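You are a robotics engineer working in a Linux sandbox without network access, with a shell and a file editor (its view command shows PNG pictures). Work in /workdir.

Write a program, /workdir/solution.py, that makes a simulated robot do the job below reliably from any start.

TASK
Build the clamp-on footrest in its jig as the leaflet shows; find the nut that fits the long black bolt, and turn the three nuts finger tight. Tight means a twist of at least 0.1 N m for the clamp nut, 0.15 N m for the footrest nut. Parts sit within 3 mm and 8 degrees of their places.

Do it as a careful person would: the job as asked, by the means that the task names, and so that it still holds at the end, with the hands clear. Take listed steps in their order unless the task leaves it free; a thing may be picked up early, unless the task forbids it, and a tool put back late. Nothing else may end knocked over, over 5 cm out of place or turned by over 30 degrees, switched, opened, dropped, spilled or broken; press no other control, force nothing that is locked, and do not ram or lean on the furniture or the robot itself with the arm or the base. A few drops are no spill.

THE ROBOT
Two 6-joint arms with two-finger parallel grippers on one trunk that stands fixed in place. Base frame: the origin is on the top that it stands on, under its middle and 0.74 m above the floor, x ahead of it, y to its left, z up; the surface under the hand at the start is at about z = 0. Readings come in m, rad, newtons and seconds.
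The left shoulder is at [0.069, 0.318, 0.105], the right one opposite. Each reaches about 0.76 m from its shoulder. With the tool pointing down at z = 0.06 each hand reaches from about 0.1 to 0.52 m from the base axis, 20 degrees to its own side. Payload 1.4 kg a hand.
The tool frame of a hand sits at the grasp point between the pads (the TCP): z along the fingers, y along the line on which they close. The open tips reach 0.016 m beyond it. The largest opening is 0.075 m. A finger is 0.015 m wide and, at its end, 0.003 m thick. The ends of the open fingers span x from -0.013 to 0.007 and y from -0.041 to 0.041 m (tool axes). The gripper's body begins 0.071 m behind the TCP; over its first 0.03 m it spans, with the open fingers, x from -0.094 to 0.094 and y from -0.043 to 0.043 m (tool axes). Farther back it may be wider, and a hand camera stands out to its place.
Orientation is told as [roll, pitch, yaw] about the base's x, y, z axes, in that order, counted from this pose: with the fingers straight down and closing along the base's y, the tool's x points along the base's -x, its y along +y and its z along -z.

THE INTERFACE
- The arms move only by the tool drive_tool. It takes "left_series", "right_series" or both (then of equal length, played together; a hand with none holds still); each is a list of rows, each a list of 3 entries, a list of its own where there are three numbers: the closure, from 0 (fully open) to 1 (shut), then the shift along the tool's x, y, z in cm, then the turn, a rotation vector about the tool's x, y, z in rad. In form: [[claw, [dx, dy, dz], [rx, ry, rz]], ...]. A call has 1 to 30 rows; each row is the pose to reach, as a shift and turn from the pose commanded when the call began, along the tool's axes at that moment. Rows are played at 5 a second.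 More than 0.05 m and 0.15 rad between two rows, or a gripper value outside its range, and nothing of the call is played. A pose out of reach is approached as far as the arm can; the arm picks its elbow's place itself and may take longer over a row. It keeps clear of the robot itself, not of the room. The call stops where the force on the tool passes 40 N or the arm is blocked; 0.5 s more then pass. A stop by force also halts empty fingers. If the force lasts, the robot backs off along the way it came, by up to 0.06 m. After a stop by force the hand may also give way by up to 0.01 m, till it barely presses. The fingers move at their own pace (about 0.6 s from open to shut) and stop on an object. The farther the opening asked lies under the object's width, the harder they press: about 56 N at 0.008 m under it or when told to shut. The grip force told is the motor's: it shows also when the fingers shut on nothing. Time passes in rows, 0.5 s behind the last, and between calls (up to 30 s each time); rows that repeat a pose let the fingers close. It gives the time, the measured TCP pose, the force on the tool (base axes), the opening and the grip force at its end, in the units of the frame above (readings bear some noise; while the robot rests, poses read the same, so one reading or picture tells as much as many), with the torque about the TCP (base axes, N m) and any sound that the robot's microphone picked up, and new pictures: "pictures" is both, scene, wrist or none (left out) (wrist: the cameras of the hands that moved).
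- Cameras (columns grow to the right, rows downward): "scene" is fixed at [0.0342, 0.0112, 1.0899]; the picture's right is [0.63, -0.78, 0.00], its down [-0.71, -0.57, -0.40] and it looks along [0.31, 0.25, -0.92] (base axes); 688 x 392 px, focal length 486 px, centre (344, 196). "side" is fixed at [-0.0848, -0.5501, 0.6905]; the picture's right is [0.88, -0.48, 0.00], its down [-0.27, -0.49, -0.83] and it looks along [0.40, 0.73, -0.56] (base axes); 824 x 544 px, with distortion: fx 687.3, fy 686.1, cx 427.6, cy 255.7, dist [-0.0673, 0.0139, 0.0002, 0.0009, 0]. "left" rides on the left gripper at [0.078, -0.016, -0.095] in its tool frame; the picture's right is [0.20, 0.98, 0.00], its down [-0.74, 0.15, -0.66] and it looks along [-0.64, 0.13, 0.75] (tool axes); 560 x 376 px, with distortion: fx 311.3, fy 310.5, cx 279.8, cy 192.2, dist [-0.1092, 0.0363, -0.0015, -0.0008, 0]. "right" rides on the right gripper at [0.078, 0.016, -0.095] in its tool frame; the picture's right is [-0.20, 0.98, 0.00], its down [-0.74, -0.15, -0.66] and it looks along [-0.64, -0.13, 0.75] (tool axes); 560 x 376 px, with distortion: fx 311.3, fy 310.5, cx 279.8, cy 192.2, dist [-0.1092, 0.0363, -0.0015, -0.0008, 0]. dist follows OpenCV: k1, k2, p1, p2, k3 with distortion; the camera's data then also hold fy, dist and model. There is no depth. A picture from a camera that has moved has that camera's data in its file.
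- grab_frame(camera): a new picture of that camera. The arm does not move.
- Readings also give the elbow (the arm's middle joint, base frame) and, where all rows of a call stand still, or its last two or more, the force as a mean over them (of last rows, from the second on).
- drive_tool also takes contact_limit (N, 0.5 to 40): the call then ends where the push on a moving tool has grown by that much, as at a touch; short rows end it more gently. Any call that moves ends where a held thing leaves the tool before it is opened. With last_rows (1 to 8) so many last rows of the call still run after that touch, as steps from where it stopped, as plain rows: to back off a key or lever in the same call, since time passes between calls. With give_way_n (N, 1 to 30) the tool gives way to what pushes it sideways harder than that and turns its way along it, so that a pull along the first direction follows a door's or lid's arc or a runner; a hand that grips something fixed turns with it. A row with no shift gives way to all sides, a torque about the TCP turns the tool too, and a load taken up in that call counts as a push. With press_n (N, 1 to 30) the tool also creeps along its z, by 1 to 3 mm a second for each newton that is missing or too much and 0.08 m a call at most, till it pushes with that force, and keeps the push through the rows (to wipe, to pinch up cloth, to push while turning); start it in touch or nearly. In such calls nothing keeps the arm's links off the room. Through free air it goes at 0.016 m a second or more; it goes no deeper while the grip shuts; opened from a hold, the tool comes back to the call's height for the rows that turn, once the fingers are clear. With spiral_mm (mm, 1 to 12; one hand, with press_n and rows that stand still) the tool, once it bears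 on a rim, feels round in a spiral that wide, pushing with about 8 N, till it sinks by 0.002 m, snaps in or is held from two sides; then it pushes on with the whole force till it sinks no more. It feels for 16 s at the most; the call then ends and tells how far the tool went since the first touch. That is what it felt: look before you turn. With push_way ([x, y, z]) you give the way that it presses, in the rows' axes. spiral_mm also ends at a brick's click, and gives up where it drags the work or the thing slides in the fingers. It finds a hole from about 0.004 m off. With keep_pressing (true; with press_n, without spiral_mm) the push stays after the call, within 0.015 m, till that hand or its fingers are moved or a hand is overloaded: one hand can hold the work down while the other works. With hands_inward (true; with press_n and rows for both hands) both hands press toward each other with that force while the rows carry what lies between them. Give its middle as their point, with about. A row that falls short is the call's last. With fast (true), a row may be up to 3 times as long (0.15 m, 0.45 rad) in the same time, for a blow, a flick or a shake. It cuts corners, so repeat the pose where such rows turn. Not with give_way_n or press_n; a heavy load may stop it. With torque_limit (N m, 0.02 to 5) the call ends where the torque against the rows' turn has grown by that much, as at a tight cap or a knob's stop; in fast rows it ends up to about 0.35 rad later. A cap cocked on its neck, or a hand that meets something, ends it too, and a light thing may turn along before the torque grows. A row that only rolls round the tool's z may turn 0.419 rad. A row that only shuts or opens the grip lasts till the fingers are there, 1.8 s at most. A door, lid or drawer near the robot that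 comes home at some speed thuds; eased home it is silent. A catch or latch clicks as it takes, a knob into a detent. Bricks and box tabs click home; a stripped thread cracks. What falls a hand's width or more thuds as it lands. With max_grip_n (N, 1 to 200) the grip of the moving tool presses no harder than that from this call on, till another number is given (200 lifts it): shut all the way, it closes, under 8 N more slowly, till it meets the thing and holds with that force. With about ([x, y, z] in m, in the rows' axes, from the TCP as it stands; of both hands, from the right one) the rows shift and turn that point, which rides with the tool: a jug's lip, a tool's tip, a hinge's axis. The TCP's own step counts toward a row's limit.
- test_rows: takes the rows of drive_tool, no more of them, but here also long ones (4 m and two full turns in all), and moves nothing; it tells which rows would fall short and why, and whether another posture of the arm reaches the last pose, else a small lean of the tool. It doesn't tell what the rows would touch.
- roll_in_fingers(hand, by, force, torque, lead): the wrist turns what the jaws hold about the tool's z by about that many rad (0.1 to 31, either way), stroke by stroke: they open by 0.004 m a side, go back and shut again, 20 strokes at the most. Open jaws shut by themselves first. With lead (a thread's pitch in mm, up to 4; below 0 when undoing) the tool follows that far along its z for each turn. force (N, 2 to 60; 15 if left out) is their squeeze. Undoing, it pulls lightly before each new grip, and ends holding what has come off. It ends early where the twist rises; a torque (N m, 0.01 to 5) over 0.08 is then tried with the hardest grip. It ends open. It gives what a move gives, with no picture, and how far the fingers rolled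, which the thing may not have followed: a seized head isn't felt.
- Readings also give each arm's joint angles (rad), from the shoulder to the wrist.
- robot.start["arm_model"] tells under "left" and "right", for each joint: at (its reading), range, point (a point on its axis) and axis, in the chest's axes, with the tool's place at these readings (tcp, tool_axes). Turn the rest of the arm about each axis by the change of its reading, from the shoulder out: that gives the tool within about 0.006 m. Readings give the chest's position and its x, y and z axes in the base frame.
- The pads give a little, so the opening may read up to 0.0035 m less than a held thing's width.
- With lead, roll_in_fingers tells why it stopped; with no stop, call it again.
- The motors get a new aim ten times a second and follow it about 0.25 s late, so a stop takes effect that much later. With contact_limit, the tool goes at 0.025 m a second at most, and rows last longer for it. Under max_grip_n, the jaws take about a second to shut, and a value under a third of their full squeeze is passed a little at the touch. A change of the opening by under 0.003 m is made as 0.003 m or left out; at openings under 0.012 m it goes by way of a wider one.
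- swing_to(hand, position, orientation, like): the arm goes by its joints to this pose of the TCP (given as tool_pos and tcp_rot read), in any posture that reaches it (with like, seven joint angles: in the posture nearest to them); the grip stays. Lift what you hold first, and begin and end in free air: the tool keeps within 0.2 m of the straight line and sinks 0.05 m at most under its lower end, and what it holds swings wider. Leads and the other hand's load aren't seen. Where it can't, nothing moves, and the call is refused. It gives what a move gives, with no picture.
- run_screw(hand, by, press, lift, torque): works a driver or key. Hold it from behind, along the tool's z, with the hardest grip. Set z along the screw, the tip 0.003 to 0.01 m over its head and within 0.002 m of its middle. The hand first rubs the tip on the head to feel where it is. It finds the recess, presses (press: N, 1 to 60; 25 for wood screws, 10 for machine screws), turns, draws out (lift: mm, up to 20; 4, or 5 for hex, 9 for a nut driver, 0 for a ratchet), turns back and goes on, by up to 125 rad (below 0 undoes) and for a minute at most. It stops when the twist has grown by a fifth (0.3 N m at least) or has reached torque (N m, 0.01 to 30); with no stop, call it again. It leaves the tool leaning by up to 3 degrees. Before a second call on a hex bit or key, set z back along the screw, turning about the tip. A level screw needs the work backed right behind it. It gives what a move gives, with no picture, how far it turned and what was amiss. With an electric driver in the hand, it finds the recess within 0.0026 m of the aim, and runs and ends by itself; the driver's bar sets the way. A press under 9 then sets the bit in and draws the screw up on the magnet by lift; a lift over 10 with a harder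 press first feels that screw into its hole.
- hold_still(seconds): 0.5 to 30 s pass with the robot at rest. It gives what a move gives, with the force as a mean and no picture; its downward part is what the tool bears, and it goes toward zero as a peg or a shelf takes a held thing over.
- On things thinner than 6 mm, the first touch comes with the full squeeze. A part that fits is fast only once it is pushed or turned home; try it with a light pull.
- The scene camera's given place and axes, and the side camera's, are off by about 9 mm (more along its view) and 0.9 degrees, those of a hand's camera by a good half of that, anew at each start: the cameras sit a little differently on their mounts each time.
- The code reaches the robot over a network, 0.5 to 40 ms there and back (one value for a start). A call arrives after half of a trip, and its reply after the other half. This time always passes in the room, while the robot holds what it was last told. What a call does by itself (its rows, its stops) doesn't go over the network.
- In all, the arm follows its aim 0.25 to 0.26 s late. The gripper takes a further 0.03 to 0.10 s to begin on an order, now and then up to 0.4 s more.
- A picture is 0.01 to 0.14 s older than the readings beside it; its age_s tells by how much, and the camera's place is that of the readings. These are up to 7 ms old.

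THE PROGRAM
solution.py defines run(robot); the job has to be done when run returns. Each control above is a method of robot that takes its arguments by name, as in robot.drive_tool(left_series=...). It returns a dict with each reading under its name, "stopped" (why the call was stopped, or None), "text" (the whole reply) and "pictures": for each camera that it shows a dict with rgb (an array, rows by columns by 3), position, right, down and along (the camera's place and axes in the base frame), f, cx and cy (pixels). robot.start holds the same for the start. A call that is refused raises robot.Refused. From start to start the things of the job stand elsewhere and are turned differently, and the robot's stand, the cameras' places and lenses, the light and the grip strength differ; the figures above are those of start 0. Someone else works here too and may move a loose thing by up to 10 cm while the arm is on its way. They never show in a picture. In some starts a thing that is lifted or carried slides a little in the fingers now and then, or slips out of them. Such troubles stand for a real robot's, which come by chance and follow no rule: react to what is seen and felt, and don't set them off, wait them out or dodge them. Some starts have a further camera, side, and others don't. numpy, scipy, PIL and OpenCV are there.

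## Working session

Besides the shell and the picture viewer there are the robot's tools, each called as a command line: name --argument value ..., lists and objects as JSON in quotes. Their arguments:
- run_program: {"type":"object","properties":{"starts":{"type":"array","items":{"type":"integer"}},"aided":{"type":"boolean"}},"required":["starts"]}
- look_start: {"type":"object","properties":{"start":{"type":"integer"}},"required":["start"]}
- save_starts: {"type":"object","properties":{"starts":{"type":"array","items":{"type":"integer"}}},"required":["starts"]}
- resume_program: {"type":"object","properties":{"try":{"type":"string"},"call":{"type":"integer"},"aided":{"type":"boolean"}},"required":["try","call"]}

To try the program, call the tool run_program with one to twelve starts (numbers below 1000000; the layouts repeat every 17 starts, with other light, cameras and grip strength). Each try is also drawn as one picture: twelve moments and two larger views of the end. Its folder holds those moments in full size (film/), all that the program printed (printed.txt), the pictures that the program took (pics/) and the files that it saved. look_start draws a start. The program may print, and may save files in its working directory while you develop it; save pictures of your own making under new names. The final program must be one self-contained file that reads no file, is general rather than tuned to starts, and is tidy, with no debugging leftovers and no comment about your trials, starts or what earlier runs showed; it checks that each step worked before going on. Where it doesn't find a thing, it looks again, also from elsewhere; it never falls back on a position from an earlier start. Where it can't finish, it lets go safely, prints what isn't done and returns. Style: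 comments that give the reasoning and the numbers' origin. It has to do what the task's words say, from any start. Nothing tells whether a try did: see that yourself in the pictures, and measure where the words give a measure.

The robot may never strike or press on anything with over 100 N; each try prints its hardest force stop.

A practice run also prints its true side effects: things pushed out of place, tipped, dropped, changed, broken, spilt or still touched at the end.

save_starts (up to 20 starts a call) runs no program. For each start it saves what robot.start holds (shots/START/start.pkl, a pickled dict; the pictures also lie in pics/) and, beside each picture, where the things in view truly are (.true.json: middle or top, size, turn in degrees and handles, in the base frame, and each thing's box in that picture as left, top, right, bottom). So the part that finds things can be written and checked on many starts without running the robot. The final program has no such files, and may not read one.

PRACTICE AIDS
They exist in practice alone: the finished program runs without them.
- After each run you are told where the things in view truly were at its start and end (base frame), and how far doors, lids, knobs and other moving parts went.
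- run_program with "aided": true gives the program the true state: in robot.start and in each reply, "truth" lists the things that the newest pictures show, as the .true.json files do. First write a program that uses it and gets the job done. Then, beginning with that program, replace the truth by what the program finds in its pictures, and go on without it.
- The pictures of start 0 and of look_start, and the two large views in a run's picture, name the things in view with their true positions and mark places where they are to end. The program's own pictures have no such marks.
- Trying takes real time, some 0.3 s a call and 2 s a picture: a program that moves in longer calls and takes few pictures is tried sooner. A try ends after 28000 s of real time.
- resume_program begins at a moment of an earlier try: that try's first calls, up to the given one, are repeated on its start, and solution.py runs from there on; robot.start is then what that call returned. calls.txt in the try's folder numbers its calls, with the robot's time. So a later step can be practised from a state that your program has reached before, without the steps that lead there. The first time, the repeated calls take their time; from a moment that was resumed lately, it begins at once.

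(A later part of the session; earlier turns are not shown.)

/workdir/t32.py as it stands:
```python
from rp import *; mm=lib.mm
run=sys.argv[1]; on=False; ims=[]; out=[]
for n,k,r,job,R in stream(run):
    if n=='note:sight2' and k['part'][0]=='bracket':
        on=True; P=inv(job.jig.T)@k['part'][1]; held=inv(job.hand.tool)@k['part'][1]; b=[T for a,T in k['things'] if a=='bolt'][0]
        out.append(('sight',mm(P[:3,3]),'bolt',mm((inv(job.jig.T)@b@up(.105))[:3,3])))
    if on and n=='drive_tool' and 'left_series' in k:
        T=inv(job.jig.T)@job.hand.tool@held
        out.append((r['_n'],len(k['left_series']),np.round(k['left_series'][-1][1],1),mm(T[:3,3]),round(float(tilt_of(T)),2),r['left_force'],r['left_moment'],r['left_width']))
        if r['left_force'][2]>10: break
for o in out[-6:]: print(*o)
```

run_program --starts '[52,53,54,55,73,64,65,66,67,68,74,80]' --aided true

```text
start 52: the program ran to its end; ended at 2316 s after 1021 calls; force stops 0; side effects: none; picture: runs/026_start52/film.png
truly, at the start (base frame, m): clamp u-bolt middle [0.233, 0.585, 0.033], turned -90.0 degrees; long black footrest bolt middle [0.11, 0.542, 0.053], turned -129.0 degrees; crash bar tube middle [0.45, 0.552, 0.014], turned -168.0 degrees; clamp saddle middle [0.327, 0.663, 0.007], turned -71.0 degrees; footrest bracket middle [0.233, 0.436, 0.013], turned -88.0 degrees; footrest rubber middle [0.407, 0.654, 0.036], turned 130.0 degrees; footrest washer middle [0.456, 0.351, 0.002], turned -81.0 degrees; clamp nut middle [0.355, 0.2, 0.006], turned 100.0 degrees; clamp nut middle [0.186, 0.241, 0.006], turned 103.0 degrees; footrest nut middle [0.151, 0.398, 0.007], turned -30.0 degrees; leaflet middle [0.607, -0.155, 0.133], turned -90.0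 degrees; friction plate middle [0.408, -0.535, 0.012], turned -90.0 degrees; large bezel middle [0.343, 0.015, 0.007], turned -90.0 degrees; speedometer middle [0.25, 0.01, 0.013], turned -90.0 degrees; oversize nut middle [0.313, 0.305, 0.008], turned -50.0 degrees; small bezel middle [0.338, 0.097, 0.007], turned -90.0 degrees
truly, at the end (base frame, m): clamp u-bolt middle [0.348, 0.46, 0.043], turned -91.0 degrees; long black footrest bolt middle [0.348, 0.388, 0.099], turned 85.0 degrees; crash bar tube middle [0.348, 0.459, 0.034], turned -90.0 degrees; clamp saddle middle [0.349, 0.459, 0.049], turned -90.0 degrees; footrest bracket middle [0.348, 0.433, 0.059], turned -91.0 degrees; footrest rubber middle [0.348, 0.387, 0.098], turned 58.0 degrees; footrest washer middle [0.348, 0.388, 0.135], turned 172.0 degrees; clamp nut middle [0.348, 0.441, 0.067], turned 89.0 degrees; clamp nut middle [0.348, 0.479, 0.067], turned 103.0 degrees; footrest nut middle [0.348, 0.388, 0.144], turned -22.0 degrees; friction plate middle [0.275, -0.535, 0.012], turned -90.0 degrees; friction plate middle [0.408, -0.535, 0.012], turned -90.0 degrees; lifter plate middle [0.138, -0.646, 0.013], turned -90.0 degrees; oversize nut middle [0.313, 0.305, 0.008], turned -50.0 degrees; undersize nut middle [0.313, 0.245, 0.007], turned -70.0 degrees; friction plate middle [0.141, -0.757, 0.012], turned -90.0 degrees
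DONE

start 53: the program ran to its end; ended at 2479 s after 1179 calls; force stops 0; side effects: none; picture: runs/026_start53/film.png
truly, at the start (base frame, m): clamp u-bolt middle [0.233, 0.285, 0.033], turned -90.0 degrees; long black footrest bolt middle [0.251, 0.389, 0.053], turned -72.0 degrees; crash bar tube middle [0.416, 0.323, 0.014], turned -4.0 degrees; clamp saddle middle [0.466, 0.082, 0.007], turned -88.0 degrees; footrest bracket middle [0.231, 0.045, 0.009], turned -79.0 degrees; footrest rubber middle [0.177, 0.221, 0.036], turned -83.0 degrees; footrest washer middle [0.435, -0.028, 0.002], turned -62.0 degrees; clamp nut middle [0.274, 0.21, 0.006], turned 7.0 degrees; clamp nut middle [0.165, -0.003, 0.006], turned 143.0 degrees; footrest nut middle [0.434, -0.106, 0.007], turned 32.0 degrees; large bezel middle [0.343, -0.285, 0.007], turned -90.0 degrees; small bezel middle [0.338, -0.203, 0.007], turned -90.0 degrees; speedometer middle [0.25, -0.29, 0.013], turned -90.0 degrees; fuel gauge middle [0.25, -0.211, 0.013], turned -90.0 degrees; warning bulb middle [0.223, -0.366, 0.016], turned -90.0 degrees; warning bulb middle [0.223, -0.408, 0.016], turned -90.0 degrees
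truly, at the end (base frame, m): clamp u-bolt middle [0.348, 0.16, 0.043], turned -91.0 degrees; long black footrest bolt middle [0.348, 0.088, 0.099], turned -155.0 degrees; crash bar tube middle [0.348, 0.16, 0.034], turned -90.0 degrees; footrest bracket middle [0.348, 0.133, 0.059], turned -91.0 degrees; footrest rubber middle [0.348, 0.088, 0.098], turned -126.0 degrees; footrest washer middle [0.348, 0.088, 0.135], turned 16.0 degrees; clamp nut middle [0.348, 0.179, 0.067], turned 89.0 degrees; clamp nut middle [0.348, 0.141, 0.067], turned -59.0 degrees; footrest nut middle [0.348, 0.088, 0.144], turned 67.0 degrees; warning bulb middle [0.223, -0.45, 0.016], turned -90.0 degrees; warning bulb middle [0.223, -0.408, 0.016], turned -90.0 degrees; warning bulb middle [0.223, -0.366, 0.016], turned -90.0 degrees; speedometer middle [0.25, -0.29, 0.013], turned -90.0 degrees; large bezel middle [0.343, -0.285, 0.007], turned -90.0 degrees; fuel gauge middle [0.25, -0.211, 0.013], turned -90.0 degrees; small bezel middle [0.338, -0.203, 0.007], turned -90.0 degrees
Trouble: the left hand has come down on something
DONE

start 54: the program ran to its end; ended at 2587 s after 1202 calls; force stops 0; side effects: none; picture: runs/026_start54/film.png
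truly, at the start (base frame, m): clamp u-bolt middle [0.233, 0.385, 0.033], turned -90.0 degrees; long black footrest bolt middle [0.197, 0.475, 0.053], turned -104.0 degrees; crash bar tube middle [0.401, 0.464, 0.014], turned 122.0 degrees; clamp saddle middle [0.139, 0.384, 0.007], turned 140.0 degrees; footrest bracket middle [0.252, 0.139, 0.009], turned -87.0 degrees; footrest rubber middle [0.267, 0.474, 0.036], turned -94.0 degrees; footrest washer middle [0.39, 0.053, 0.002], turned -100.0 degrees; clamp nut middle [0.155, 0.309, 0.006], turned 24.0 degrees; clamp nut middle [0.038, 0.131, 0.006], turned -94.0 degrees; footrest nut middle [0.213, 0.042, 0.007], turned -10.0 degrees; large bezel middle [0.343, -0.185, 0.007], turned -90.0 degrees; warning bulb middle [0.223, -0.308, 0.016], turned -90.0 degrees; warning bulb middle [0.223, -0.266, 0.016], turned -90.0 degrees; warning bulb middle [0.223, -0.35, 0.016], turned -90.0 degrees; leaflet middle [0.607, -0.355, 0.133], turned -90.0 degrees; speedometer middle [0.25, -0.19, 0.013], turned -90.0 degrees
truly, at the end (base frame, m): clamp u-bolt middle [0.348, 0.26, 0.043], turned -91.0 degrees; long black footrest bolt middle [0.348, 0.188, 0.099], turned 145.0 degrees; crash bar tube middle [0.348, 0.259, 0.034], turned 90.0 degrees; clamp saddle middle [0.348, 0.259, 0.049], turned 90.0 degrees; footrest bracket middle [0.348, 0.233, 0.059], turned -90.0 degrees; footrest rubber middle [0.348, 0.188, 0.098], turned 117.0 degrees; footrest washer middle [0.348, 0.188, 0.135], turned -87.0 degrees; clamp nut middle [0.348, 0.241, 0.067], turned -24.0 degrees; clamp nut middle [0.348, 0.279, 0.067], turned 166.0 degrees; footrest nut middle [0.348, 0.188, 0.144], turned 67.0 degrees; warning bulb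 middle [0.223, -0.35, 0.016], turned -90.0 degrees; warning bulb middle [0.223, -0.308, 0.016], turned -90.0 degrees; warning bulb middle [0.223, -0.266, 0.016], turned -90.0 degrees; friction plate middle [0.275, -0.735, 0.012], turned -90.0 degrees; friction plate middle [0.142, -0.735, 0.012], turned -90.0 degrees; speedometer middle [0.25, -0.19, 0.013], turned -90.0 degrees
Trouble: the left hand has come down on something
bring left saddle 2.13 lean 0.50
Trouble: the footrest nut has moved
DONE

start 55: the program ran to its end; ended at 2182 s after 963 calls; force stops 0; side effects: none; picture: runs/026_start55/film.png
truly, at the start (base frame, m): clamp u-bolt middle [0.233, 0.285, 0.033], turned -90.0 degrees; long black footrest bolt middle [0.363, 0.369, 0.053], turned -113.0 degrees; crash bar tube middle [0.13, 0.135, 0.014], turned 4.0 degrees; clamp saddle middle [0.433, 0.28, 0.007], turned 56.0 degrees; footrest bracket middle [0.231, 0.159, 0.012], turned -84.0 degrees; footrest rubber middle [0.471, 0.101, 0.036], turned 73.0 degrees; footrest washer middle [0.466, 0.011, 0.002], turned -81.0 degrees; clamp nut middle [0.329, -0.124, 0.006], turned -173.0 degrees; clamp nut middle [0.149, -0.02, 0.006], turned 33.0 degrees; footrest nut middle [0.257, -0.051, 0.007], turned -105.0 degrees; large bezel middle [0.343, -0.285, 0.007], turned -90.0 degrees; small bezel middle [0.338, -0.203, 0.007], turned -90.0 degrees; speedometer middle [0.25, -0.29, 0.013], turned -90.0 degrees; fuel gauge middle [0.25, -0.211, 0.013], turned -90.0 degrees; warning bulb middle [0.223, -0.366, 0.016], turned -90.0 degrees; warning bulb middle [0.223, -0.408, 0.016], turned -90.0 degrees
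truly, at the end (base frame, m): clamp u-bolt middle [0.348, 0.16, 0.043], turned -91.0 degrees; long black footrest bolt middle [0.348, 0.088, 0.099], turned 145.0 degrees; crash bar tube middle [0.348, 0.16, 0.034], turned 90.0 degrees; clamp saddle middle [0.348, 0.16, 0.049], turned -90.0 degrees; footrest bracket middle [0.348, 0.133, 0.059], turned -90.0 degrees; footrest rubber middle [0.348, 0.088, 0.098], turned 11.0 degrees; footrest washer middle [0.348, 0.088, 0.135], turned -36.0 degrees; clamp nut middle [0.348, 0.141, 0.067], turned 164.0 degrees; clamp nut middle [0.348, 0.179, 0.067], turned -138.0 degrees; footrest nut middle [0.348, 0.088, 0.144], turned -11.0 degrees; warning bulb middle [0.223, -0.45, 0.016], turned -90.0 degrees; warning bulb middle [0.223, -0.408, 0.016], turned -90.0 degrees; warning bulb middle [0.223, -0.366, 0.016], turned -90.0 degrees; speedometer middle [0.25, -0.29, 0.013], turned -90.0 degrees; large bezel middle [0.343, -0.285, 0.007], turned -90.0 degrees; fuel gauge middle [0.25, -0.211, 0.013], turned -90.0 degrees
DONE

start 73: the program ran to its end; ended at 3650 s after 1693 calls; force stops 2, the hardest at 40 N; side effects: none; picture: runs/026_start73/film.png
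truly, at the start (base frame, m): clamp u-bolt middle [0.233, 0.385, 0.033], turned -90.0 degrees; long black footrest bolt middle [0.233, 0.474, 0.053], turned -55.0 degrees; crash bar tube middle [0.362, 0.328, 0.014], turned -80.0 degrees; clamp saddle middle [0.473, 0.432, 0.007], turned 122.0 degrees; footrest bracket middle [0.215, 0.139, 0.009], turned -78.0 degrees; footrest rubber middle [0.414, 0.473, 0.036], turned 4.0 degrees; footrest washer middle [0.392, 0.087, 0.01], turned -129.0 degrees; clamp nut middle [0.144, 0.385, 0.006], turned -47.0 degrees; clamp nut middle [0.055, 0.103, 0.006], turned 19.0 degrees; footrest nut middle [0.113, 0.23, 0.007], turned 171.0 degrees; large bezel middle [0.343, -0.185, 0.007], turned -90.0 degrees; warning bulb middle [0.223, -0.308, 0.016], turned -90.0 degrees; warning bulb middle [0.223, -0.266, 0.016], turned -90.0 degrees; warning bulb middle [0.223, -0.35, 0.016], turned -90.0 degrees; leaflet middle [0.607, -0.355, 0.133], turned -90.0 degrees; speedometer middle [0.25, -0.19, 0.013], turned -90.0 degrees
truly, at the end (base frame, m): clamp u-bolt middle [0.348, 0.26, 0.043], turned -90.0 degrees; long black footrest bolt middle [0.348, 0.188, 0.099], turned -95.0 degrees; crash bar tube middle [0.348, 0.26, 0.034], turned -90.0 degrees; clamp saddle middle [0.348, 0.26, 0.049], turned 90.0 degrees; footrest bracket middle [0.348, 0.233, 0.059], turned -90.0 degrees; footrest rubber middle [0.348, 0.188, 0.098], turned -106.0 degrees; footrest washer middle [0.348, 0.187, 0.135], turned 21.0 degrees; clamp nut middle [0.348, 0.279, 0.067], turned 43.0 degrees; clamp nut middle [0.347, 0.241, 0.067], turned -102.0 degrees; footrest nut middle [0.348, 0.188, 0.144], turned 124.0 degrees; warning bulb middle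 [0.223, -0.35, 0.016], turned -90.0 degrees; warning bulb middle [0.223, -0.308, 0.016], turned -90.0 degrees; warning bulb middle [0.223, -0.266, 0.016], turned -90.0 degrees; friction plate middle [0.275, -0.735, 0.012], turned -90.0 degrees; friction plate middle [0.142, -0.735, 0.012], turned -90.0 degrees; speedometer middle [0.25, -0.19, 0.013], turned -90.0 degrees
truly, parts that move: door lever turns from 0 (shut) to 40 (open) degrees: -0 at the start, -0 to -0 on the way, -0 at the end
Trouble: the bracket has moved
Trouble: the bracket does not go in
Trouble: the left arm stopped: stopped in row 1 (left hand): the force on the tool passed 
Trouble: the left arm stopped: stopped in row 1 (left hand): the force on the tool passed 
bring left bracket 0.37 lean 0.10
bring left footrest nut 0.67 lean 0.20
DONE

start 64: the program ran to its end; ended at 2198 s after 997 calls; force stops 0; side effects: none; picture: runs/026_start64/film.png
truly, at the start (base frame, m): clamp u-bolt middle [0.233, 0.585, 0.033], turned -90.0 degrees; long black footrest bolt middle [0.102, 0.567, 0.053], turned -113.0 degrees; crash bar tube middle [0.147, 0.463, 0.014], turned 15.0 degrees; clamp saddle middle [0.301, 0.663, 0.007], turned 79.0 degrees; footrest bracket middle [0.235, 0.422, 0.013], turned -89.0 degrees; footrest rubber middle [0.436, 0.554, 0.036], turned 122.0 degrees; footrest washer middle [0.438, 0.33, 0.002], turned -117.0 degrees; clamp nut middle [0.418, 0.174, 0.006], turned 45.0 degrees; clamp nut middle [0.447, 0.246, 0.006], turned 163.0 degrees; footrest nut middle [0.116, 0.375, 0.007], turned -175.0 degrees; leaflet middle [0.607, -0.155, 0.133], turned -90.0 degrees; warning bulb middle [0.223, -0.15, 0.016], turned -90.0 degrees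; friction plate middle [0.408, -0.535, 0.012], turned -90.0 degrees; warning bulb middle [0.223, -0.108, 0.016], turned -90.0 degrees; friction plate middle [0.275, -0.535, 0.012], turned -90.0 degrees; warning bulb middle [0.223, -0.066, 0.016], turned -90.0 degrees
truly, at the end (base frame, m): clamp u-bolt middle [0.348, 0.46, 0.043], turned -90.0 degrees; long black footrest bolt middle [0.347, 0.388, 0.099], turned -150.0 degrees; crash bar tube middle [0.348, 0.46, 0.034], turned -89.0 degrees; clamp saddle middle [0.348, 0.46, 0.049], turned 90.0 degrees; footrest bracket middle [0.348, 0.434, 0.059], turned -90.0 degrees; footrest rubber middle [0.347, 0.388, 0.098], turned 43.0 degrees; footrest washer middle [0.348, 0.388, 0.135], turned -164.0 degrees; clamp nut middle [0.349, 0.479, 0.067], turned -58.0 degrees; clamp nut middle [0.348, 0.441, 0.067], turned -173.0 degrees; footrest nut middle [0.271, 0.476, 0.011], turned -19.0 degrees; friction plate middle [0.275, -0.535, 0.012], turned -90.0 degrees; friction plate middle [0.142, -0.535, 0.012], turned -90.0 degrees; friction plate middle [0.408, -0.535, 0.012], turned -90.0 degrees; lifter plate middle [0.138, -0.646, 0.013], turned -90.0 degrees; oversize nut middle [0.313, 0.305, 0.008], turned -50.0 degrees; undersize nut middle [0.313, 0.245, 0.007], turned -70.0 degrees
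Trouble: the footrest nut is out of reach
Trouble: the footrest nut is out of reach
Trouble: the footrest nut is out of reach
Trouble: the footrest nut is out of reach
bring left footrest nut 1.03 lean 0.30
Trouble: the left arm stopped: stopped in row 17 (left hand): the held thing left the tool
FAILED footrest nut given up after 5 tries
TROUBLE dropped at [200.4,523.9,71.2]

start 65: the program ran to its end; ended at 1516 s after 827 calls; force stops 0; side effects: none; picture: runs/026_start65/film.png
truly, at the start (base frame, m): clamp u-bolt middle [0.233, 0.385, 0.033], turned -90.0 degrees; long black footrest bolt middle [0.128, 0.44, 0.053], turned -114.0 degrees; crash bar tube middle [0.279, 0.323, 0.014], turned 96.0 degrees; clamp saddle middle [0.454, 0.169, 0.007], turned 159.0 degrees; footrest bracket middle [0.239, 0.134, 0.008], turned -94.0 degrees; footrest rubber middle [0.333, 0.448, 0.036], turned -110.0 degrees; footrest washer middle [0.382, 0.051, 0.002], turned -86.0 degrees; clamp nut middle [0.115, 0.165, 0.006], turned 88.0 degrees; clamp nut middle [0.314, -0.027, 0.006], turned 33.0 degrees; footrest nut middle [0.448, 0.069, 0.007], turned 66.0 degrees; large bezel middle [0.343, -0.185, 0.007], turned -90.0 degrees; warning bulb middle [0.223, -0.308, 0.016], turned -90.0 degrees; warning bulb middle [0.223, -0.266, 0.016], turned -90.0 degrees; leaflet middle [0.607, -0.355, 0.133], turned -90.0 degrees; warning bulb middle [0.223, -0.35, 0.016], turned -90.0 degrees; speedometer middle [0.25, -0.19, 0.013], turned -90.0 degrees
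truly, at the end (base frame, m): clamp u-bolt middle [0.348, 0.259, 0.042], turned -90.0 degrees; long black footrest bolt middle [0.363, 0.136, 0.015], turned -90.0 degrees; crash bar tube middle [0.348, 0.26, 0.034], turned 90.0 degrees; clamp saddle middle [0.347, 0.26, 0.049], turned -90.0 degrees; footrest bracket middle [0.176, 0.047, 0.003], turned -142.0 degrees; footrest rubber middle [0.333, 0.448, 0.036], turned -110.0 degrees; footrest washer middle [0.382, 0.051, 0.002], turned -86.0 degrees; clamp nut middle [0.115, 0.165, 0.006], turned 88.0 degrees; clamp nut middle [0.314, -0.027, 0.006], turned 33.0 degrees; footrest nut middle [0.448, 0.069, 0.007], turned 66.0 degrees; warning bulb middle [0.223, -0.35, 0.016], turned -90.0 degrees; warning bulb middle [0.223, -0.308, 0.016], turned -90.0 degrees; warning bulb middle [0.223, -0.266, 0.016], turned -90.0 degrees; friction plate middle [0.275, -0.735, 0.012], turned -90.0 degrees; speedometer middle [0.25, -0.19, 0.013], turned -90.0 degrees; friction plate middle [0.142, -0.735, 0.012], turned -90.0 degrees
bring left tube 0.08 lean 0.10
Trouble: the left hand has come down on something
Trouble: the left hand has come down on something
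Trouble: the left hand has come down on something
Trouble: the right arm stopped: out of reach
Trouble: the right arm stopped: out of reach
FAILED bracket given up after 5 tries
Trouble: the right arm stopped: out of reach
Trouble: the right arm stopped: out of reach

start 66: the program ran to its end; ended at 568 s after 245 calls; force stops 0; side effects: none; picture: runs/026_start66/film.png
truly, at the start (base frame, m): clamp u-bolt middle [0.183, 0.235, 0.033], turned -90.0 degrees; long black footrest bolt middle [0.117, 0.254, 0.053], turned -91.0 degrees; crash bar tube middle [0.041, 0.116, 0.014], turned 91.0 degrees; clamp saddle middle [0.501, 0.292, 0.007], turned 163.0 degrees; footrest bracket middle [0.186, 0.072, 0.013], turned -95.0 degrees; footrest rubber middle [0.429, 0.26, 0.036], turned -136.0 degrees; footrest washer middle [0.334, -0.09, 0.002], turned -114.0 degrees; clamp nut middle [0.259, -0.176, 0.006], turned 15.0 degrees; clamp nut middle [0.083, 0.004, 0.006], turned 144.0 degrees; footrest nut middle [0.061, -0.147, 0.007], turned -57.0 degrees; large bezel middle [0.293, -0.335, 0.007], turned -90.0 degrees; small bezel middle [0.288, -0.253, 0.007], turned -90.0 degrees; fuel gauge middle [0.2, -0.261, 0.013], turned -90.0 degrees; speedometer middle [0.2, -0.34, 0.013], turned -90.0 degrees; undersize nut middle [0.263, -0.105, 0.007], turned -70.0 degrees; leaflet middle [0.557, -0.505, 0.133], turned -90.0 degrees
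truly, at the end (base frame, m): clamp u-bolt middle [0.183, 0.235, 0.033], turned -90.0 degrees; long black footrest bolt middle [0.117, 0.242, 0.053], turned -91.0 degrees; crash bar tube middle [0.041, 0.116, 0.014], turned 91.0 degrees; clamp saddle middle [0.501, 0.292, 0.007], turned 163.0 degrees; footrest bracket middle [0.186, 0.072, 0.013], turned -95.0 degrees; footrest rubber middle [0.429, 0.26, 0.036], turned -136.0 degrees; footrest washer middle [0.334, -0.09, 0.002], turned -114.0 degrees; clamp nut middle [0.259, -0.176, 0.006], turned 15.0 degrees; clamp nut middle [0.083, 0.004, 0.006], turned 144.0 degrees; footrest nut middle [0.061, -0.147, 0.007], turned -57.0 degrees; warning bulb middle [0.173, -0.458, 0.016], turned -90.0 degrees; warning bulb middle [0.173, -0.416, 0.016], turned -90.0 degrees; speedometer middle [0.2, -0.34, 0.013], turned -90.0 degrees; large bezel middle [0.293, -0.335, 0.007], turned -90.0 degrees; fuel gauge middle [0.2, -0.261, 0.013], turned -90.0 degrees; small bezel middle [0.288, -0.253, 0.007], turned -90.0 degrees
bring left bolt 3.08 lean 0.40
Trouble: the left arm stopped: out of reach
Trouble: the bolt is out of reach
bring left bolt 1.57 lean 0.30
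Trouble: the fingers missed the bolt: they read 39.4 mm
Trouble: the left arm stopped: out of reach
Trouble: the left arm stopped: out of reach
FAILED bolt given up after 5 tries
Trouble: the left arm stopped: out of reach
Trouble: the left arm stopped: out of reach
Trouble: the left arm stopped: out of reach
Trouble: the left arm stopped: out of reach
Trouble: the left arm stopped: out of reach

start 67: the program ran to its end; ended at 2453 s after 1165 calls; force stops 0; side effects: none; picture: runs/026_start67/film.png
truly, at the start (base frame, m): clamp u-bolt middle [0.183, 0.235, 0.033], turned -90.0 degrees; long black footrest bolt middle [0.228, 0.285, 0.053], turned -103.0 degrees; crash bar tube middle [0.014, 0.14, 0.014], turned -125.0 degrees; clamp saddle middle [0.238, 0.226, 0.007], turned 81.0 degrees; footrest bracket middle [0.171, 0.081, 0.013], turned -98.0 degrees; footrest rubber middle [0.379, 0.28, 0.036], turned -165.0 degrees; footrest washer middle [0.344, -0.057, 0.012], turned -94.0 degrees; clamp nut middle [0.203, -0.048, 0.006], turned -63.0 degrees; clamp nut middle [0.398, 0.089, 0.006], turned -125.0 degrees; footrest nut middle [0.396, -0.074, 0.007], turned 104.0 degrees; small bezel middle [0.288, -0.253, 0.007], turned -90.0 degrees; leaflet middle [0.547, 0.14, 0.133], turned -85.0 degrees; undersize nut middle [0.263, -0.105, 0.007], turned -70.0 degrees; leaflet middle [0.557, -0.505, 0.133], turned -90.0 degrees; warning bulb middle [0.173, -0.416, 0.016], turned -90.0 degrees; warning bulb middle [0.173, -0.458, 0.016], turned -90.0 degrees
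truly, at the end (base frame, m): clamp u-bolt middle [0.298, 0.11, 0.043], turned -90.0 degrees; long black footrest bolt middle [0.298, 0.038, 0.099], turned 145.0 degrees; crash bar tube middle [0.298, 0.109, 0.034], turned 90.0 degrees; clamp saddle middle [0.298, 0.109, 0.049], turned 90.0 degrees; footrest bracket middle [0.298, 0.083, 0.059], turned -90.0 degrees; footrest rubber middle [0.298, 0.038, 0.098], turned 143.0 degrees; footrest washer middle [0.298, 0.038, 0.135], turned -172.0 degrees; clamp nut middle [0.298, 0.091, 0.067], turned 69.0 degrees; clamp nut middle [0.298, 0.129, 0.067], turned 2.0 degrees; footrest nut middle [0.298, 0.038, 0.143], turned 171.0 degrees; warning bulb middle [0.173, -0.458, 0.016], turned -90.0 degrees; warning bulb middle [0.173, -0.5, 0.016], turned -90.0 degrees; warning bulb middle [0.173, -0.416, 0.016], turned -90.0 degrees; fuel gauge middle [0.2, -0.261, 0.013], turned -90.0 degrees; small bezel middle [0.288, -0.253, 0.007], turned -90.0 degrees; leaflet middle [0.557, -0.505, 0.133], turned -90.0 degrees
Trouble: the tube has moved
DONE

start 68: the program ran to its end; ended at 2382 s after 1047 calls; force stops 0; side effects: none; picture: runs/026_start68/film.png
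truly, at the start (base frame, m): clamp u-bolt middle [0.233, 0.535, 0.033], turned -90.0 degrees; long black footrest bolt middle [0.169, 0.578, 0.053], turned -84.0 degrees; crash bar tube middle [0.478, 0.577, 0.014], turned 81.0 degrees; clamp saddle middle [0.349, 0.494, 0.007], turned 24.0 degrees; footrest bracket middle [0.251, 0.362, 0.011], turned -84.0 degrees; footrest rubber middle [0.063, 0.438, 0.036], turned 130.0 degrees; footrest washer middle [0.396, 0.224, 0.007], turned -94.0 degrees; clamp nut middle [0.146, 0.361, 0.006], turned -118.0 degrees; clamp nut middle [0.431, 0.28, 0.006], turned 36.0 degrees; footrest nut middle [0.139, 0.217, 0.007], turned -51.0 degrees; leaflet middle [0.607, -0.205, 0.133], turned -90.0 degrees; warning bulb middle [0.223, -0.2, 0.016], turned -90.0 degrees; warning bulb middle [0.223, -0.158, 0.016], turned -90.0 degrees; warning bulb middle [0.223, -0.116, 0.016], turned -90.0 degrees; large bezel middle [0.343, -0.035, 0.007], turned -90.0 degrees; friction plate middle [0.408, -0.585, 0.012], turned -90.0 degrees
truly, at the end (base frame, m): clamp u-bolt middle [0.348, 0.41, 0.043], turned -90.0 degrees; long black footrest bolt middle [0.348, 0.338, 0.099], turned -95.0 degrees; crash bar tube middle [0.348, 0.41, 0.034], turned 90.0 degrees; clamp saddle middle [0.348, 0.41, 0.049], turned 90.0 degrees; footrest bracket middle [0.348, 0.383, 0.059], turned -90.0 degrees; footrest rubber middle [0.348, 0.338, 0.098], turned 11.0 degrees; footrest washer middle [0.348, 0.338, 0.135], turned -6.0 degrees; clamp nut middle [0.348, 0.429, 0.067], turned 83.0 degrees; clamp nut middle [0.347, 0.391, 0.067], turned 6.0 degrees; footrest nut middle [0.348, 0.338, 0.143], turned -86.0 degrees; friction plate middle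 [0.275, -0.585, 0.012], turned -90.0 degrees; friction plate middle [0.142, -0.585, 0.012], turned -90.0 degrees; friction plate middle [0.408, -0.585, 0.012], turned -90.0 degrees; lifter plate middle [0.138, -0.696, 0.013], turned -90.0 degrees; oversize nut middle [0.313, 0.255, 0.008], turned -50.0 degrees; warning bulb middle [0.223, -0.2, 0.016], turned -90.0 degrees
bring left bracket 1.86 lean 0.55
bring left footrest nut 0.13 lean 0.20
DONE

start 74: the program ran to its end; ended at 2196 s after 952 calls; force stops 0; side effects: none; picture: runs/026_start74/film.png
truly, at the start (base frame, m): clamp u-bolt middle [0.233, 0.285, 0.033], turned -90.0 degrees; long black footrest bolt middle [0.24, 0.382, 0.053], turned -120.0 degrees; crash bar tube middle [0.418, 0.356, 0.014], turned -76.0 degrees; clamp saddle middle [0.141, 0.199, 0.007], turned -100.0 degrees; footrest bracket middle [0.251, 0.161, 0.011], turned -86.0 degrees; footrest rubber middle [0.459, 0.082, 0.036], turned 153.0 degrees; footrest washer middle [0.375, 0.016, 0.002], turned -87.0 degrees; clamp nut middle [0.164, 0.34, 0.006], turned 40.0 degrees; clamp nut middle [0.247, 0.008, 0.006], turned 46.0 degrees; footrest nut middle [0.454, -0.05, 0.007], turned -17.0 degrees; large bezel middle [0.343, -0.285, 0.007], turned -90.0 degrees; small bezel middle [0.338, -0.203, 0.007], turned -90.0 degrees; speedometer middle [0.25, -0.29, 0.013], turned -90.0 degrees; fuel gauge middle [0.25, -0.211, 0.013], turned -90.0 degrees; warning bulb middle [0.223, -0.366, 0.016], turned -90.0 degrees; warning bulb middle [0.223, -0.408, 0.016], turned -90.0 degrees
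truly, at the end (base frame, m): clamp u-bolt middle [0.348, 0.16, 0.043], turned -91.0 degrees; long black footrest bolt middle [0.348, 0.088, 0.099], turned 150.0 degrees; crash bar tube middle [0.348, 0.16, 0.034], turned -91.0 degrees; clamp saddle middle [0.349, 0.16, 0.049], turned -91.0 degrees; footrest bracket middle [0.348, 0.133, 0.059], turned -91.0 degrees; footrest rubber middle [0.348, 0.088, 0.098], turned 92.0 degrees; footrest washer middle [0.375, 0.016, 0.002], turned -87.0 degrees; clamp nut middle [0.348, 0.179, 0.067], turned 76.0 degrees; clamp nut middle [0.348, 0.141, 0.067], turned -141.0 degrees; footrest nut middle [0.454, -0.05, 0.007], turned -17.0 degrees; warning bulb middle [0.223, -0.45, 0.016], turned -90.0 degrees; warning bulb middle [0.223, -0.408, 0.016], turned -90.0 degrees; warning bulb middle [0.223, -0.366, 0.016], turned -90.0 degrees; speedometer middle [0.25, -0.29, 0.013], turned -90.0 degrees; large bezel middle [0.344, -0.295, 0.007], turned -100.0 degrees; fuel gauge middle [0.25, -0.211, 0.013], turned -90.0 degrees
Trouble: something is in the fingers' way at the washer
Trouble: something is in the fingers' way at the washer
bring right washer 0.33 lean 0.35
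Trouble: the right hand has come down on something
bring right washer 0.34 lean 0.37
Trouble: something is in the fingers' way at the washer
Trouble: the fingers missed the washer: they read 0.0 mm
FAILED washer given up after 5 tries

start 80: the program ran to its end; ended at 2620 s after 1287 calls; force stops 0; side effects: none; picture: runs/026_start80/film.png
truly, at the start (base frame, m): clamp u-bolt middle [0.233, 0.285, 0.033], turned -90.0 degrees; long black footrest bolt middle [0.277, 0.351, 0.053], turned -89.0 degrees; crash bar tube middle [0.231, 0.226, 0.014], turned 94.0 degrees; clamp saddle middle [0.081, 0.172, 0.007], turned -135.0 degrees; footrest bracket middle [0.204, 0.071, 0.01], turned -79.0 degrees; footrest rubber middle [0.347, 0.347, 0.036], turned 85.0 degrees; footrest washer middle [0.398, -0.054, 0.002], turned -90.0 degrees; clamp nut middle [0.321, -0.133, 0.006], turned -18.0 degrees; clamp nut middle [0.406, -0.13, 0.006], turned 10.0 degrees; footrest nut middle [0.447, -0.05, 0.007], turned 163.0 degrees; large bezel middle [0.343, -0.285, 0.007], turned -90.0 degrees; small bezel middle [0.338, -0.203, 0.007], turned -90.0 degrees; speedometer middle [0.25, -0.29, 0.013], turned -90.0 degrees; fuel gauge middle [0.25, -0.211, 0.013], turned -90.0 degrees; warning bulb middle [0.223, -0.366, 0.016], turned -90.0 degrees; warning bulb middle [0.223, -0.408, 0.016], turned -90.0 degrees
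truly, at the end (base frame, m): clamp u-bolt middle [0.348, 0.16, 0.043], turned -90.0 degrees; long black footrest bolt middle [0.348, 0.088, 0.099], turned 145.0 degrees; crash bar tube middle [0.347, 0.159, 0.034], turned 90.0 degrees; clamp saddle middle [0.348, 0.159, 0.049], turned -90.0 degrees; footrest bracket middle [0.348, 0.133, 0.059], turned -90.0 degrees; footrest rubber middle [0.348, 0.087, 0.098], turned 141.0 degrees; footrest washer middle [0.348, 0.087, 0.135], turned -3.0 degrees; clamp nut middle [0.348, 0.141, 0.067], turned -1.0 degrees; clamp nut middle [0.348, 0.179, 0.067], turned 119.0 degrees; footrest nut middle [0.348, 0.088, 0.144], turned 173.0 degrees; warning bulb middle [0.223, -0.45, 0.016], turned -90.0 degrees; warning bulb middle [0.223, -0.408, 0.016], turned -90.0 degrees; warning bulb middle [0.223, -0.366, 0.016], turned -90.0 degrees; speedometer middle [0.25, -0.29, 0.013], turned -90.0 degrees; large bezel middle [0.343, -0.285, 0.007], turned -90.0 degrees; fuel gauge middle [0.25, -0.211, 0.013], turned -90.0 degrees
Trouble: the fingers missed the bracket: they read 0.0 mm
Trouble: something is in the fingers' way at the clamp nut
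DONE
```

```bash
cd /workdir; sed -n '/checkpoint 4/,$p' runs/026_start65/notes.txt | cut -c1-165 | head -70
```

```text
checkpoint 4 call 344
inspect bracket 3 [0.79] bracket [238.1,134.5,6.7] 0.09
 block [(np.float64(0.46), '[-121.8,-3.4]')]
bracket plan 1.14 pitch -0.5 [23.8,0.0,12.6]
 over 0.88 [1.0,-1.5,0.0]
 at [0.4,1.1,1.6] 0.3
 held 0.58 0.57 0.0 -0.5
 sight 0.74 S [0.4,-0.5,0.1] [-6.8,-5.3,-21.7] arm [0.1,-1.3,-0.1] [-0.9,0.1,-0.5]
 sight 0.76  [-0.0,0.0,0.0] [-0.4,-0.3,0.7] arm [-0.2,-0.7,0.5] [-1.0,0.1,-0.5]
  miss [-0.1,1.4,2.3]
 sight 0.78  [0.0,0.0,0.0] [-0.9,-0.3,0.9] arm [-0.4,-0.5,0.4] [-1.0,0.1,-0.6]
  miss [-0.1,0.6,-0.9]
  caught [3.4,-3.1,5.8] 0 [2.9, -1.5, 4.8]
  caught [3.3,-2.4,5.3] 1 [1.9, -0.3, 5.8]
 sight 0.80  [0.0,0.1,0.0] [0.7,-2.3,1.1] arm [-0.3,-1.1,-0.1] [-0.9,-0.3,-0.4]
  in False [0.0,0.0,0.0] [-2.6,0.7,-6.2]
 sight 0.77  [-0.0,0.0,-0.0] [0.9,0.8,-0.1] arm [-0.4,-0.9,0.1] [-0.8,0.2,-0.4]
  miss [-0.9,0.9,0.3]
 sight 0.78  [0.0,0.0,0.0] [0.4,-0.4,0.8] arm [-0.3,-0.9,0.4] [-0.8,0.2,-0.4]
  miss [0.1,0.0,0.6]
  caught [2.3,-1.6,5.6] 0 [3.0, -0.8, 4.5]
  caught [2.1,-1.6,5.0] 1 [-0.1, 0.6, 5.1]
 sight 0.77  [0.0,0.1,0.1] [-0.1,-3.8,1.0] arm [-0.3,-1.0,-0.1] [-1.0,-0.5,-0.4]
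  in False [0.0,0.0,0.0] [-2.6,0.6,-6.2]
 sight 0.77  [0.0,0.0,-0.0] [0.3,0.8,0.2] arm [-0.3,-0.5,0.1] [-0.9,0.0,-0.4]
  miss [-0.6,2.0,-0.2]
 sight 0.77  [0.0,0.0,-0.0] [0.6,-0.3,0.2] arm [-0.3,-0.6,0.7] [-0.6,0.1,-0.4]
  miss [0.6,0.4,-0.1]
  caught [0.9,-1.6,5.1] 0 [3.5, -0.7, 3.2]
  caught [0.9,-1.8,4.5] 1 [-0.8, 0.4, 5.1]
 sight 0.79  [0.0,0.1,0.1] [-1.8,-3.8,2.0] arm [-0.4,-0.8,-0.5] [-0.4,-0.5,0.2]
  in False [1.7,0.0,0.0] [-3.2,1.3,-6.1]
 sight 0.76  [0.0,-0.0,0.0] [-0.2,0.8,0.8] arm [-0.4,-0.7,-0.1] [-0.3,-0.0,0.1]
  miss [-0.2,1.6,0.4]
 sight 0.78  [-0.0,0.0,0.0] [-0.7,-0.4,0.7] arm [-0.4,-0.7,0.5] [-0.3,-0.1,0.1]
  miss [-0.8,0.4,0.4]
  caught [2.1,-0.9,5.4] 0 [2.7, 1.1, 4.2]
  caught [2.8,-1.5,5.0] 1 [0.3, 0.7, 6.0]
 sight 0.78  [0.0,0.0,0.0] [0.4,-3.2,0.6] arm [-0.4,-1.1,-0.1] [-0.3,-0.4,0.1]
  in False [-1.5,0.7,0.0] [-2.0,0.5,-5.9]
 sight 0.78  [-0.0,0.0,0.0] [0.8,0.5,0.1] arm [-0.4,-0.5,0.5] [-0.2,-0.2,0.1]
  miss [-0.4,0.7,0.8]
  caught [-0.2,-0.1,5.6] 0 [3.3, -1.0, 4.1]
  caught [0.9,-0.5,5.2] 1 [0.0, 0.0, 6.9]
 sight 0.75  [0.0,0.0,0.1] [-1.2,-3.5,1.4] arm [-0.5,-0.3,0.0] [-0.4,-0.5,0.0]
  in False [1.1,-1.3,0.0] [-1.7,0.7,-5.9]
 sight 0.76  [0.0,-0.0,-0.0] [1.0,-0.1,-0.1] arm [-0.5,-0.6,0.2] [-0.3,-0.2,-0.0]
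  miss [-0.4,0.4,0.0]
 sight 0.77  [0.0,0.0,0.0] [-0.3,-0.2,0.3] arm [-0.6,-0.6,0.4] [-0.3,-0.2,-0.0]
  miss [-0.6,0.5,-1.2]
  caught [1.5,-0.4,5.5] 0 [2.7, -0.3, 4.1]
  caught [0.5,-0.5,5.1] 1 [-0.4, 0.1, 4.7]
 sight 0.81  [0.0,0.0,0.1] [-1.5,-2.3,1.5] arm [-0.3,-0.7,-0.4] [0.1,-0.6,0.2]
  in False [-0.4,1.7,0.0] [-2.5,-0.1,-5.9]
 sight 0.79  [-0.0,0.0,0.1] [1.1,-2.5,0.1] arm [-0.3,-0.5,0.2] [0.2,-0.3,-0.0]
  miss [0.3,0.9,0.3]
 sight 0.80  [-0.0,0.0,0.0] [0.3,-0.3,0.1] arm [-0.4,-0.0,0.6] [0.2,-0.4,-0.0]
  miss [-0.2,1.0,0.8]
 sight 0.81  [0.0,0.0,-0.0] [-0.1,-0.6,0.2] arm [-0.1,-1.0,0.0] [0.1,-0.4,-0.0]
  miss [0.6,-1.3,0.8]
 sight 0.80  [-0.0,0.0,0.0] [-0.5,-0.4,0.6] arm [-0.2,-0.7,0.0] [0.1,-0.4,0.0]
  miss [1.1,0.6,0.6]
  caught [0.5,-0.6,5.8] 0 [2.5, -0.1, 5.8]
  caught [1.9,-1.4,5.6] 1 [0.5, 1.8, 6.0]
 sight 0.81  [0.0,0.0,0.1] [-1.2,-4.6,1.6] arm [-0.5,-0.8,-0.2] [0.1,-1.2,0.1]
  in False [-0.4,-1.7,0.0] [-2.4,0.7,-6.3]
 sight 0.81  [0.0,-0.0,0.0] [0.3,0.7,0.1] arm [-0.7,-0.8,0.4] [0.2,-0.5,-0.0]
  miss [-1.3,0.4,-0.1]
 sight 0.78  [0.0,0.0,-0.0] [-0.3,-0.2,-0.1] arm [-0.6,-0.4,0.1] [0.2,-0.4,-0.0]
  miss [-0.1,0.7,-0.4]
```

```bash
cd /workdir; cat t20.py; sed -n '/checkpoint 4/,$p' runs/026_start65/notes.txt | grep -v "sight\|miss\|caught" | cut -c1-165 | head -50
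```

```text
from rp import *; mm=lib.mm
run=glob.glob('runs/'+sys.argv[1])[0]; kind=sys.argv[2]; want=eval(sys.argv[3]); ims=[]; i=0
for n,k,r,job,R in stream(run):
    if n=='note:sight2' and k['part'][0]==kind:
        if i in want:
            ims+=draw2(k,R,float(sys.argv[4]))
            J=truth(int(run.split('start')[1]))[1]
            print(i,[(N[t['name']][:4],mm(np.array(t['centre'])-J),t['tilt'],t['yaw']) for t in R.last.get('truth',[]) if t['name'] in N and norm(np.array(t['centre'])[:2]-J[:2])<.08])
            print('   est',[(a[:4],mm((inv(job.jig.T)@np.r_[Thing(a,T).centre,1])[:3]),np.degrees(tilt_of(T)).round(1)) for a,T in [k['part']]+k['things'][1:]])
        i+=1
        if i>max(want): break
save(ims)
checkpoint 4 call 344
inspect bracket 3 [0.79] bracket [238.1,134.5,6.7] 0.09
 block [(np.float64(0.46), '[-121.8,-3.4]')]
bracket plan 1.14 pitch -0.5 [23.8,0.0,12.6]
 over 0.88 [1.0,-1.5,0.0]
 at [0.4,1.1,1.6] 0.3
 held 0.58 0.57 0.0 -0.5
  in False [0.0,0.0,0.0] [-2.6,0.7,-6.2]
  in False [0.0,0.0,0.0] [-2.6,0.6,-6.2]
  in False [1.7,0.0,0.0] [-3.2,1.3,-6.1]
  in False [-1.5,0.7,0.0] [-2.0,0.5,-5.9]
  in False [1.1,-1.3,0.0] [-1.7,0.7,-5.9]
  in False [-0.4,1.7,0.0] [-2.5,-0.1,-5.9]
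  in False [-0.4,-1.7,0.0] [-2.4,0.7,-6.3]
  in True [1.1,1.3,0.0] [0.0,0.0,1.0]
Trouble: the left hand has come down on something
put down bracket [179.1,43.0,4.0] 0.0
 held 0.84 0.82 0.0 -0.5
inspect bracket 3 [0.84] bracket [179.8,45.6,0.0] 0.0
bracket plan 1.43 pitch 0.5 [27.1,0.0,16.0]
 over 0.71 [0.5,0.0,0.0]
 at [-0.3,-0.3,2.1] 0.4
 held 0.75 0.74 0.5 -0.5
  in False [0.0,0.0,0.0] [-0.2,1.6,-6.2]
  in True [0.0,0.0,0.0] [-0.6,0.6,2.3]
Trouble: the left hand has come down on something
put down bracket [180.2,45.9,0.0] 0.0
 held 0.46 0.48 -4.0 -5.0
inspect bracket 3 [0.81] bracket [178.9,46.4,0.0] 0.0
bracket plan 1.43 pitch 0.5 [27.1,0.0,16.0]
 over 0.75 [-1.0,-0.5,0.0]
 at [-0.2,0.2,2.4] 0.4
 held 0.70 0.70 -0.5 -0.5
  in False [0.0,0.0,0.0] [-1.1,2.4,-6.3]
  in False [0.0,0.0,0.0] [-0.4,4.6,-6.4]
  in False [1.7,0.0,0.0] [-1.5,2.1,-6.4]
  in False [-1.5,0.7,0.0] [-2.5,0.5,-6.1]
  in False [1.1,-1.3,0.0] [1.1,1.6,-6.5]
  in False [-0.4,1.7,0.0] [-2.6,1.2,-5.9]
  in False [-0.4,-1.7,0.0] [0.1,2.0,-6.6]
  in True [1.1,1.3,0.0] [-0.2,0.4,1.6]
Trouble: the left hand has come down on something
Trouble: the right arm stopped: out of reach
Trouble: the right arm stopped: out of reach
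FAILED bracket given up after 5 tries
Trouble: the right arm stopped: out of reach
Trouble: the right arm stopped: out of reach
put down bracket [178.0,46.1,0.0] 0.0
 held 0.71 0.70 0.0 -0.5
```

```bash
cd /workdir; python3 t20.py runs/026_start65 bracket [2,3] .06
```

```text
Traceback (most recent call last):
  File "/workdir/t20.py", line 2, in <module>
    run=glob.glob('runs/'+sys.argv[1])[0]; kind=sys.argv[2]; want=eval(sys.argv[3]); ims=[]; i=0
        ~~~~~~~~~~~~~~~~~~~~~~~~~~~~~~^^^
IndexError: list index out of range
```

View /workdir/v/a.png

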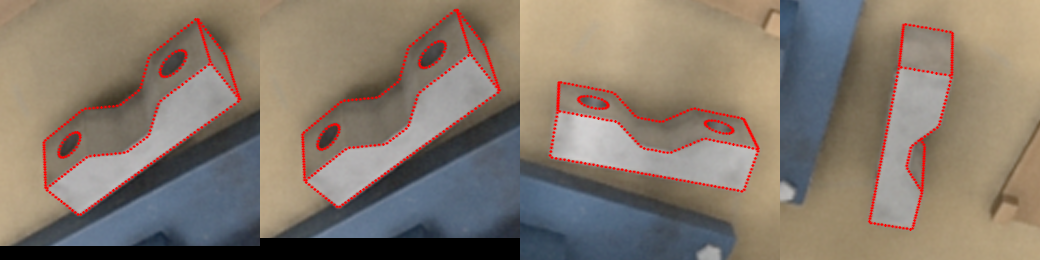

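```bash
cd /workdir; python3 t20.py 026_start65 bracket [2,3] .035; python3 t32.py runs/026_start65
```

```text
2 [('U-bo', '[-0.0,26.0,42.0]', 1, -90.0), ('bolt', '[-0.0,-45.0,99.0]', 0, -93.0), ('tube', '[-0.0,27.0,34.0]', 0, 90.0), ('sadd', '[-1.0,27.0,49.0]', 0, -90.0), ('brac', '[-2.0,-1.0,159.0]', 0, -90.0)]
   est [('brac', '[-1.3,-0.2,158.5]', np.float64(0.3)), ('U-bo', '[-0.3,26.9,41.3]', np.float64(0.4)), ('tube', '[-0.6,27.2,33.8]', np.float64(0.1)), ('sadd', '[-1.2,27.0,48.8]', np.float64(0.1)), ('bolt', '[-1.0,-44.7,98.8]', np.float64(0.5))]
3 [('U-bo', '[-0.0,26.0,42.0]', 1, -90.0), ('bolt', '[2.0,-46.0,99.0]', 2, -93.0), ('tube', '[-0.0,27.0,34.0]', 0, 90.0), ('sadd', '[-1.0,27.0,49.0]', 0, -90.0), ('brac', '[1.0,-2.0,154.0]', 2, -90.0)]
   est [('brac', '[1.6,-1.3,153.9]', np.float64(1.7)), ('U-bo', '[-0.3,26.9,41.3]', np.float64(0.4)), ('tube', '[-0.6,27.2,33.8]', np.float64(0.1)), ('sadd', '[-1.2,27.0,48.8]', np.float64(0.1)), ('bolt', '[-0.8,-45.4,98.8]', np.float64(0.8))]
sight [-0.7,1.5,144.5] bolt [-1.6,-45.3,151.3]
500 9 [0.5 0.1 1.1] [-0.1,2.0,131.9] 0.0 [4.8, -1.1, 0.1] [-0.06, 0.04, 0.0] 0.0291
501 9 [ 0.3 -0.1  1.3] [-0.1,1.4,119.9] 0.0 [2.8, 0.0, 0.6] [-0.11, 0.1, 0.06] 0.0291
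502 9 [ 0.4 -0.1  1.2] [-0.1,0.6,107.1] 0.0 [3.6, 0.9, 0.5] [-0.08, 0.07, 0.04] 0.0291
503 9 [ 0.8 -0.1  1.9] [0.9,-0.3,95.1] 0.01 [-0.1, 0.6, 1.3] [-0.02, 0.07, 0.02] 0.0291
504 10 [0.6 0.  1.3] [1.1,-0.3,90.8] 0.01 [-0.1, 2.2, 10.5] [-0.1, 0.03, -0.04] 0.0291
```

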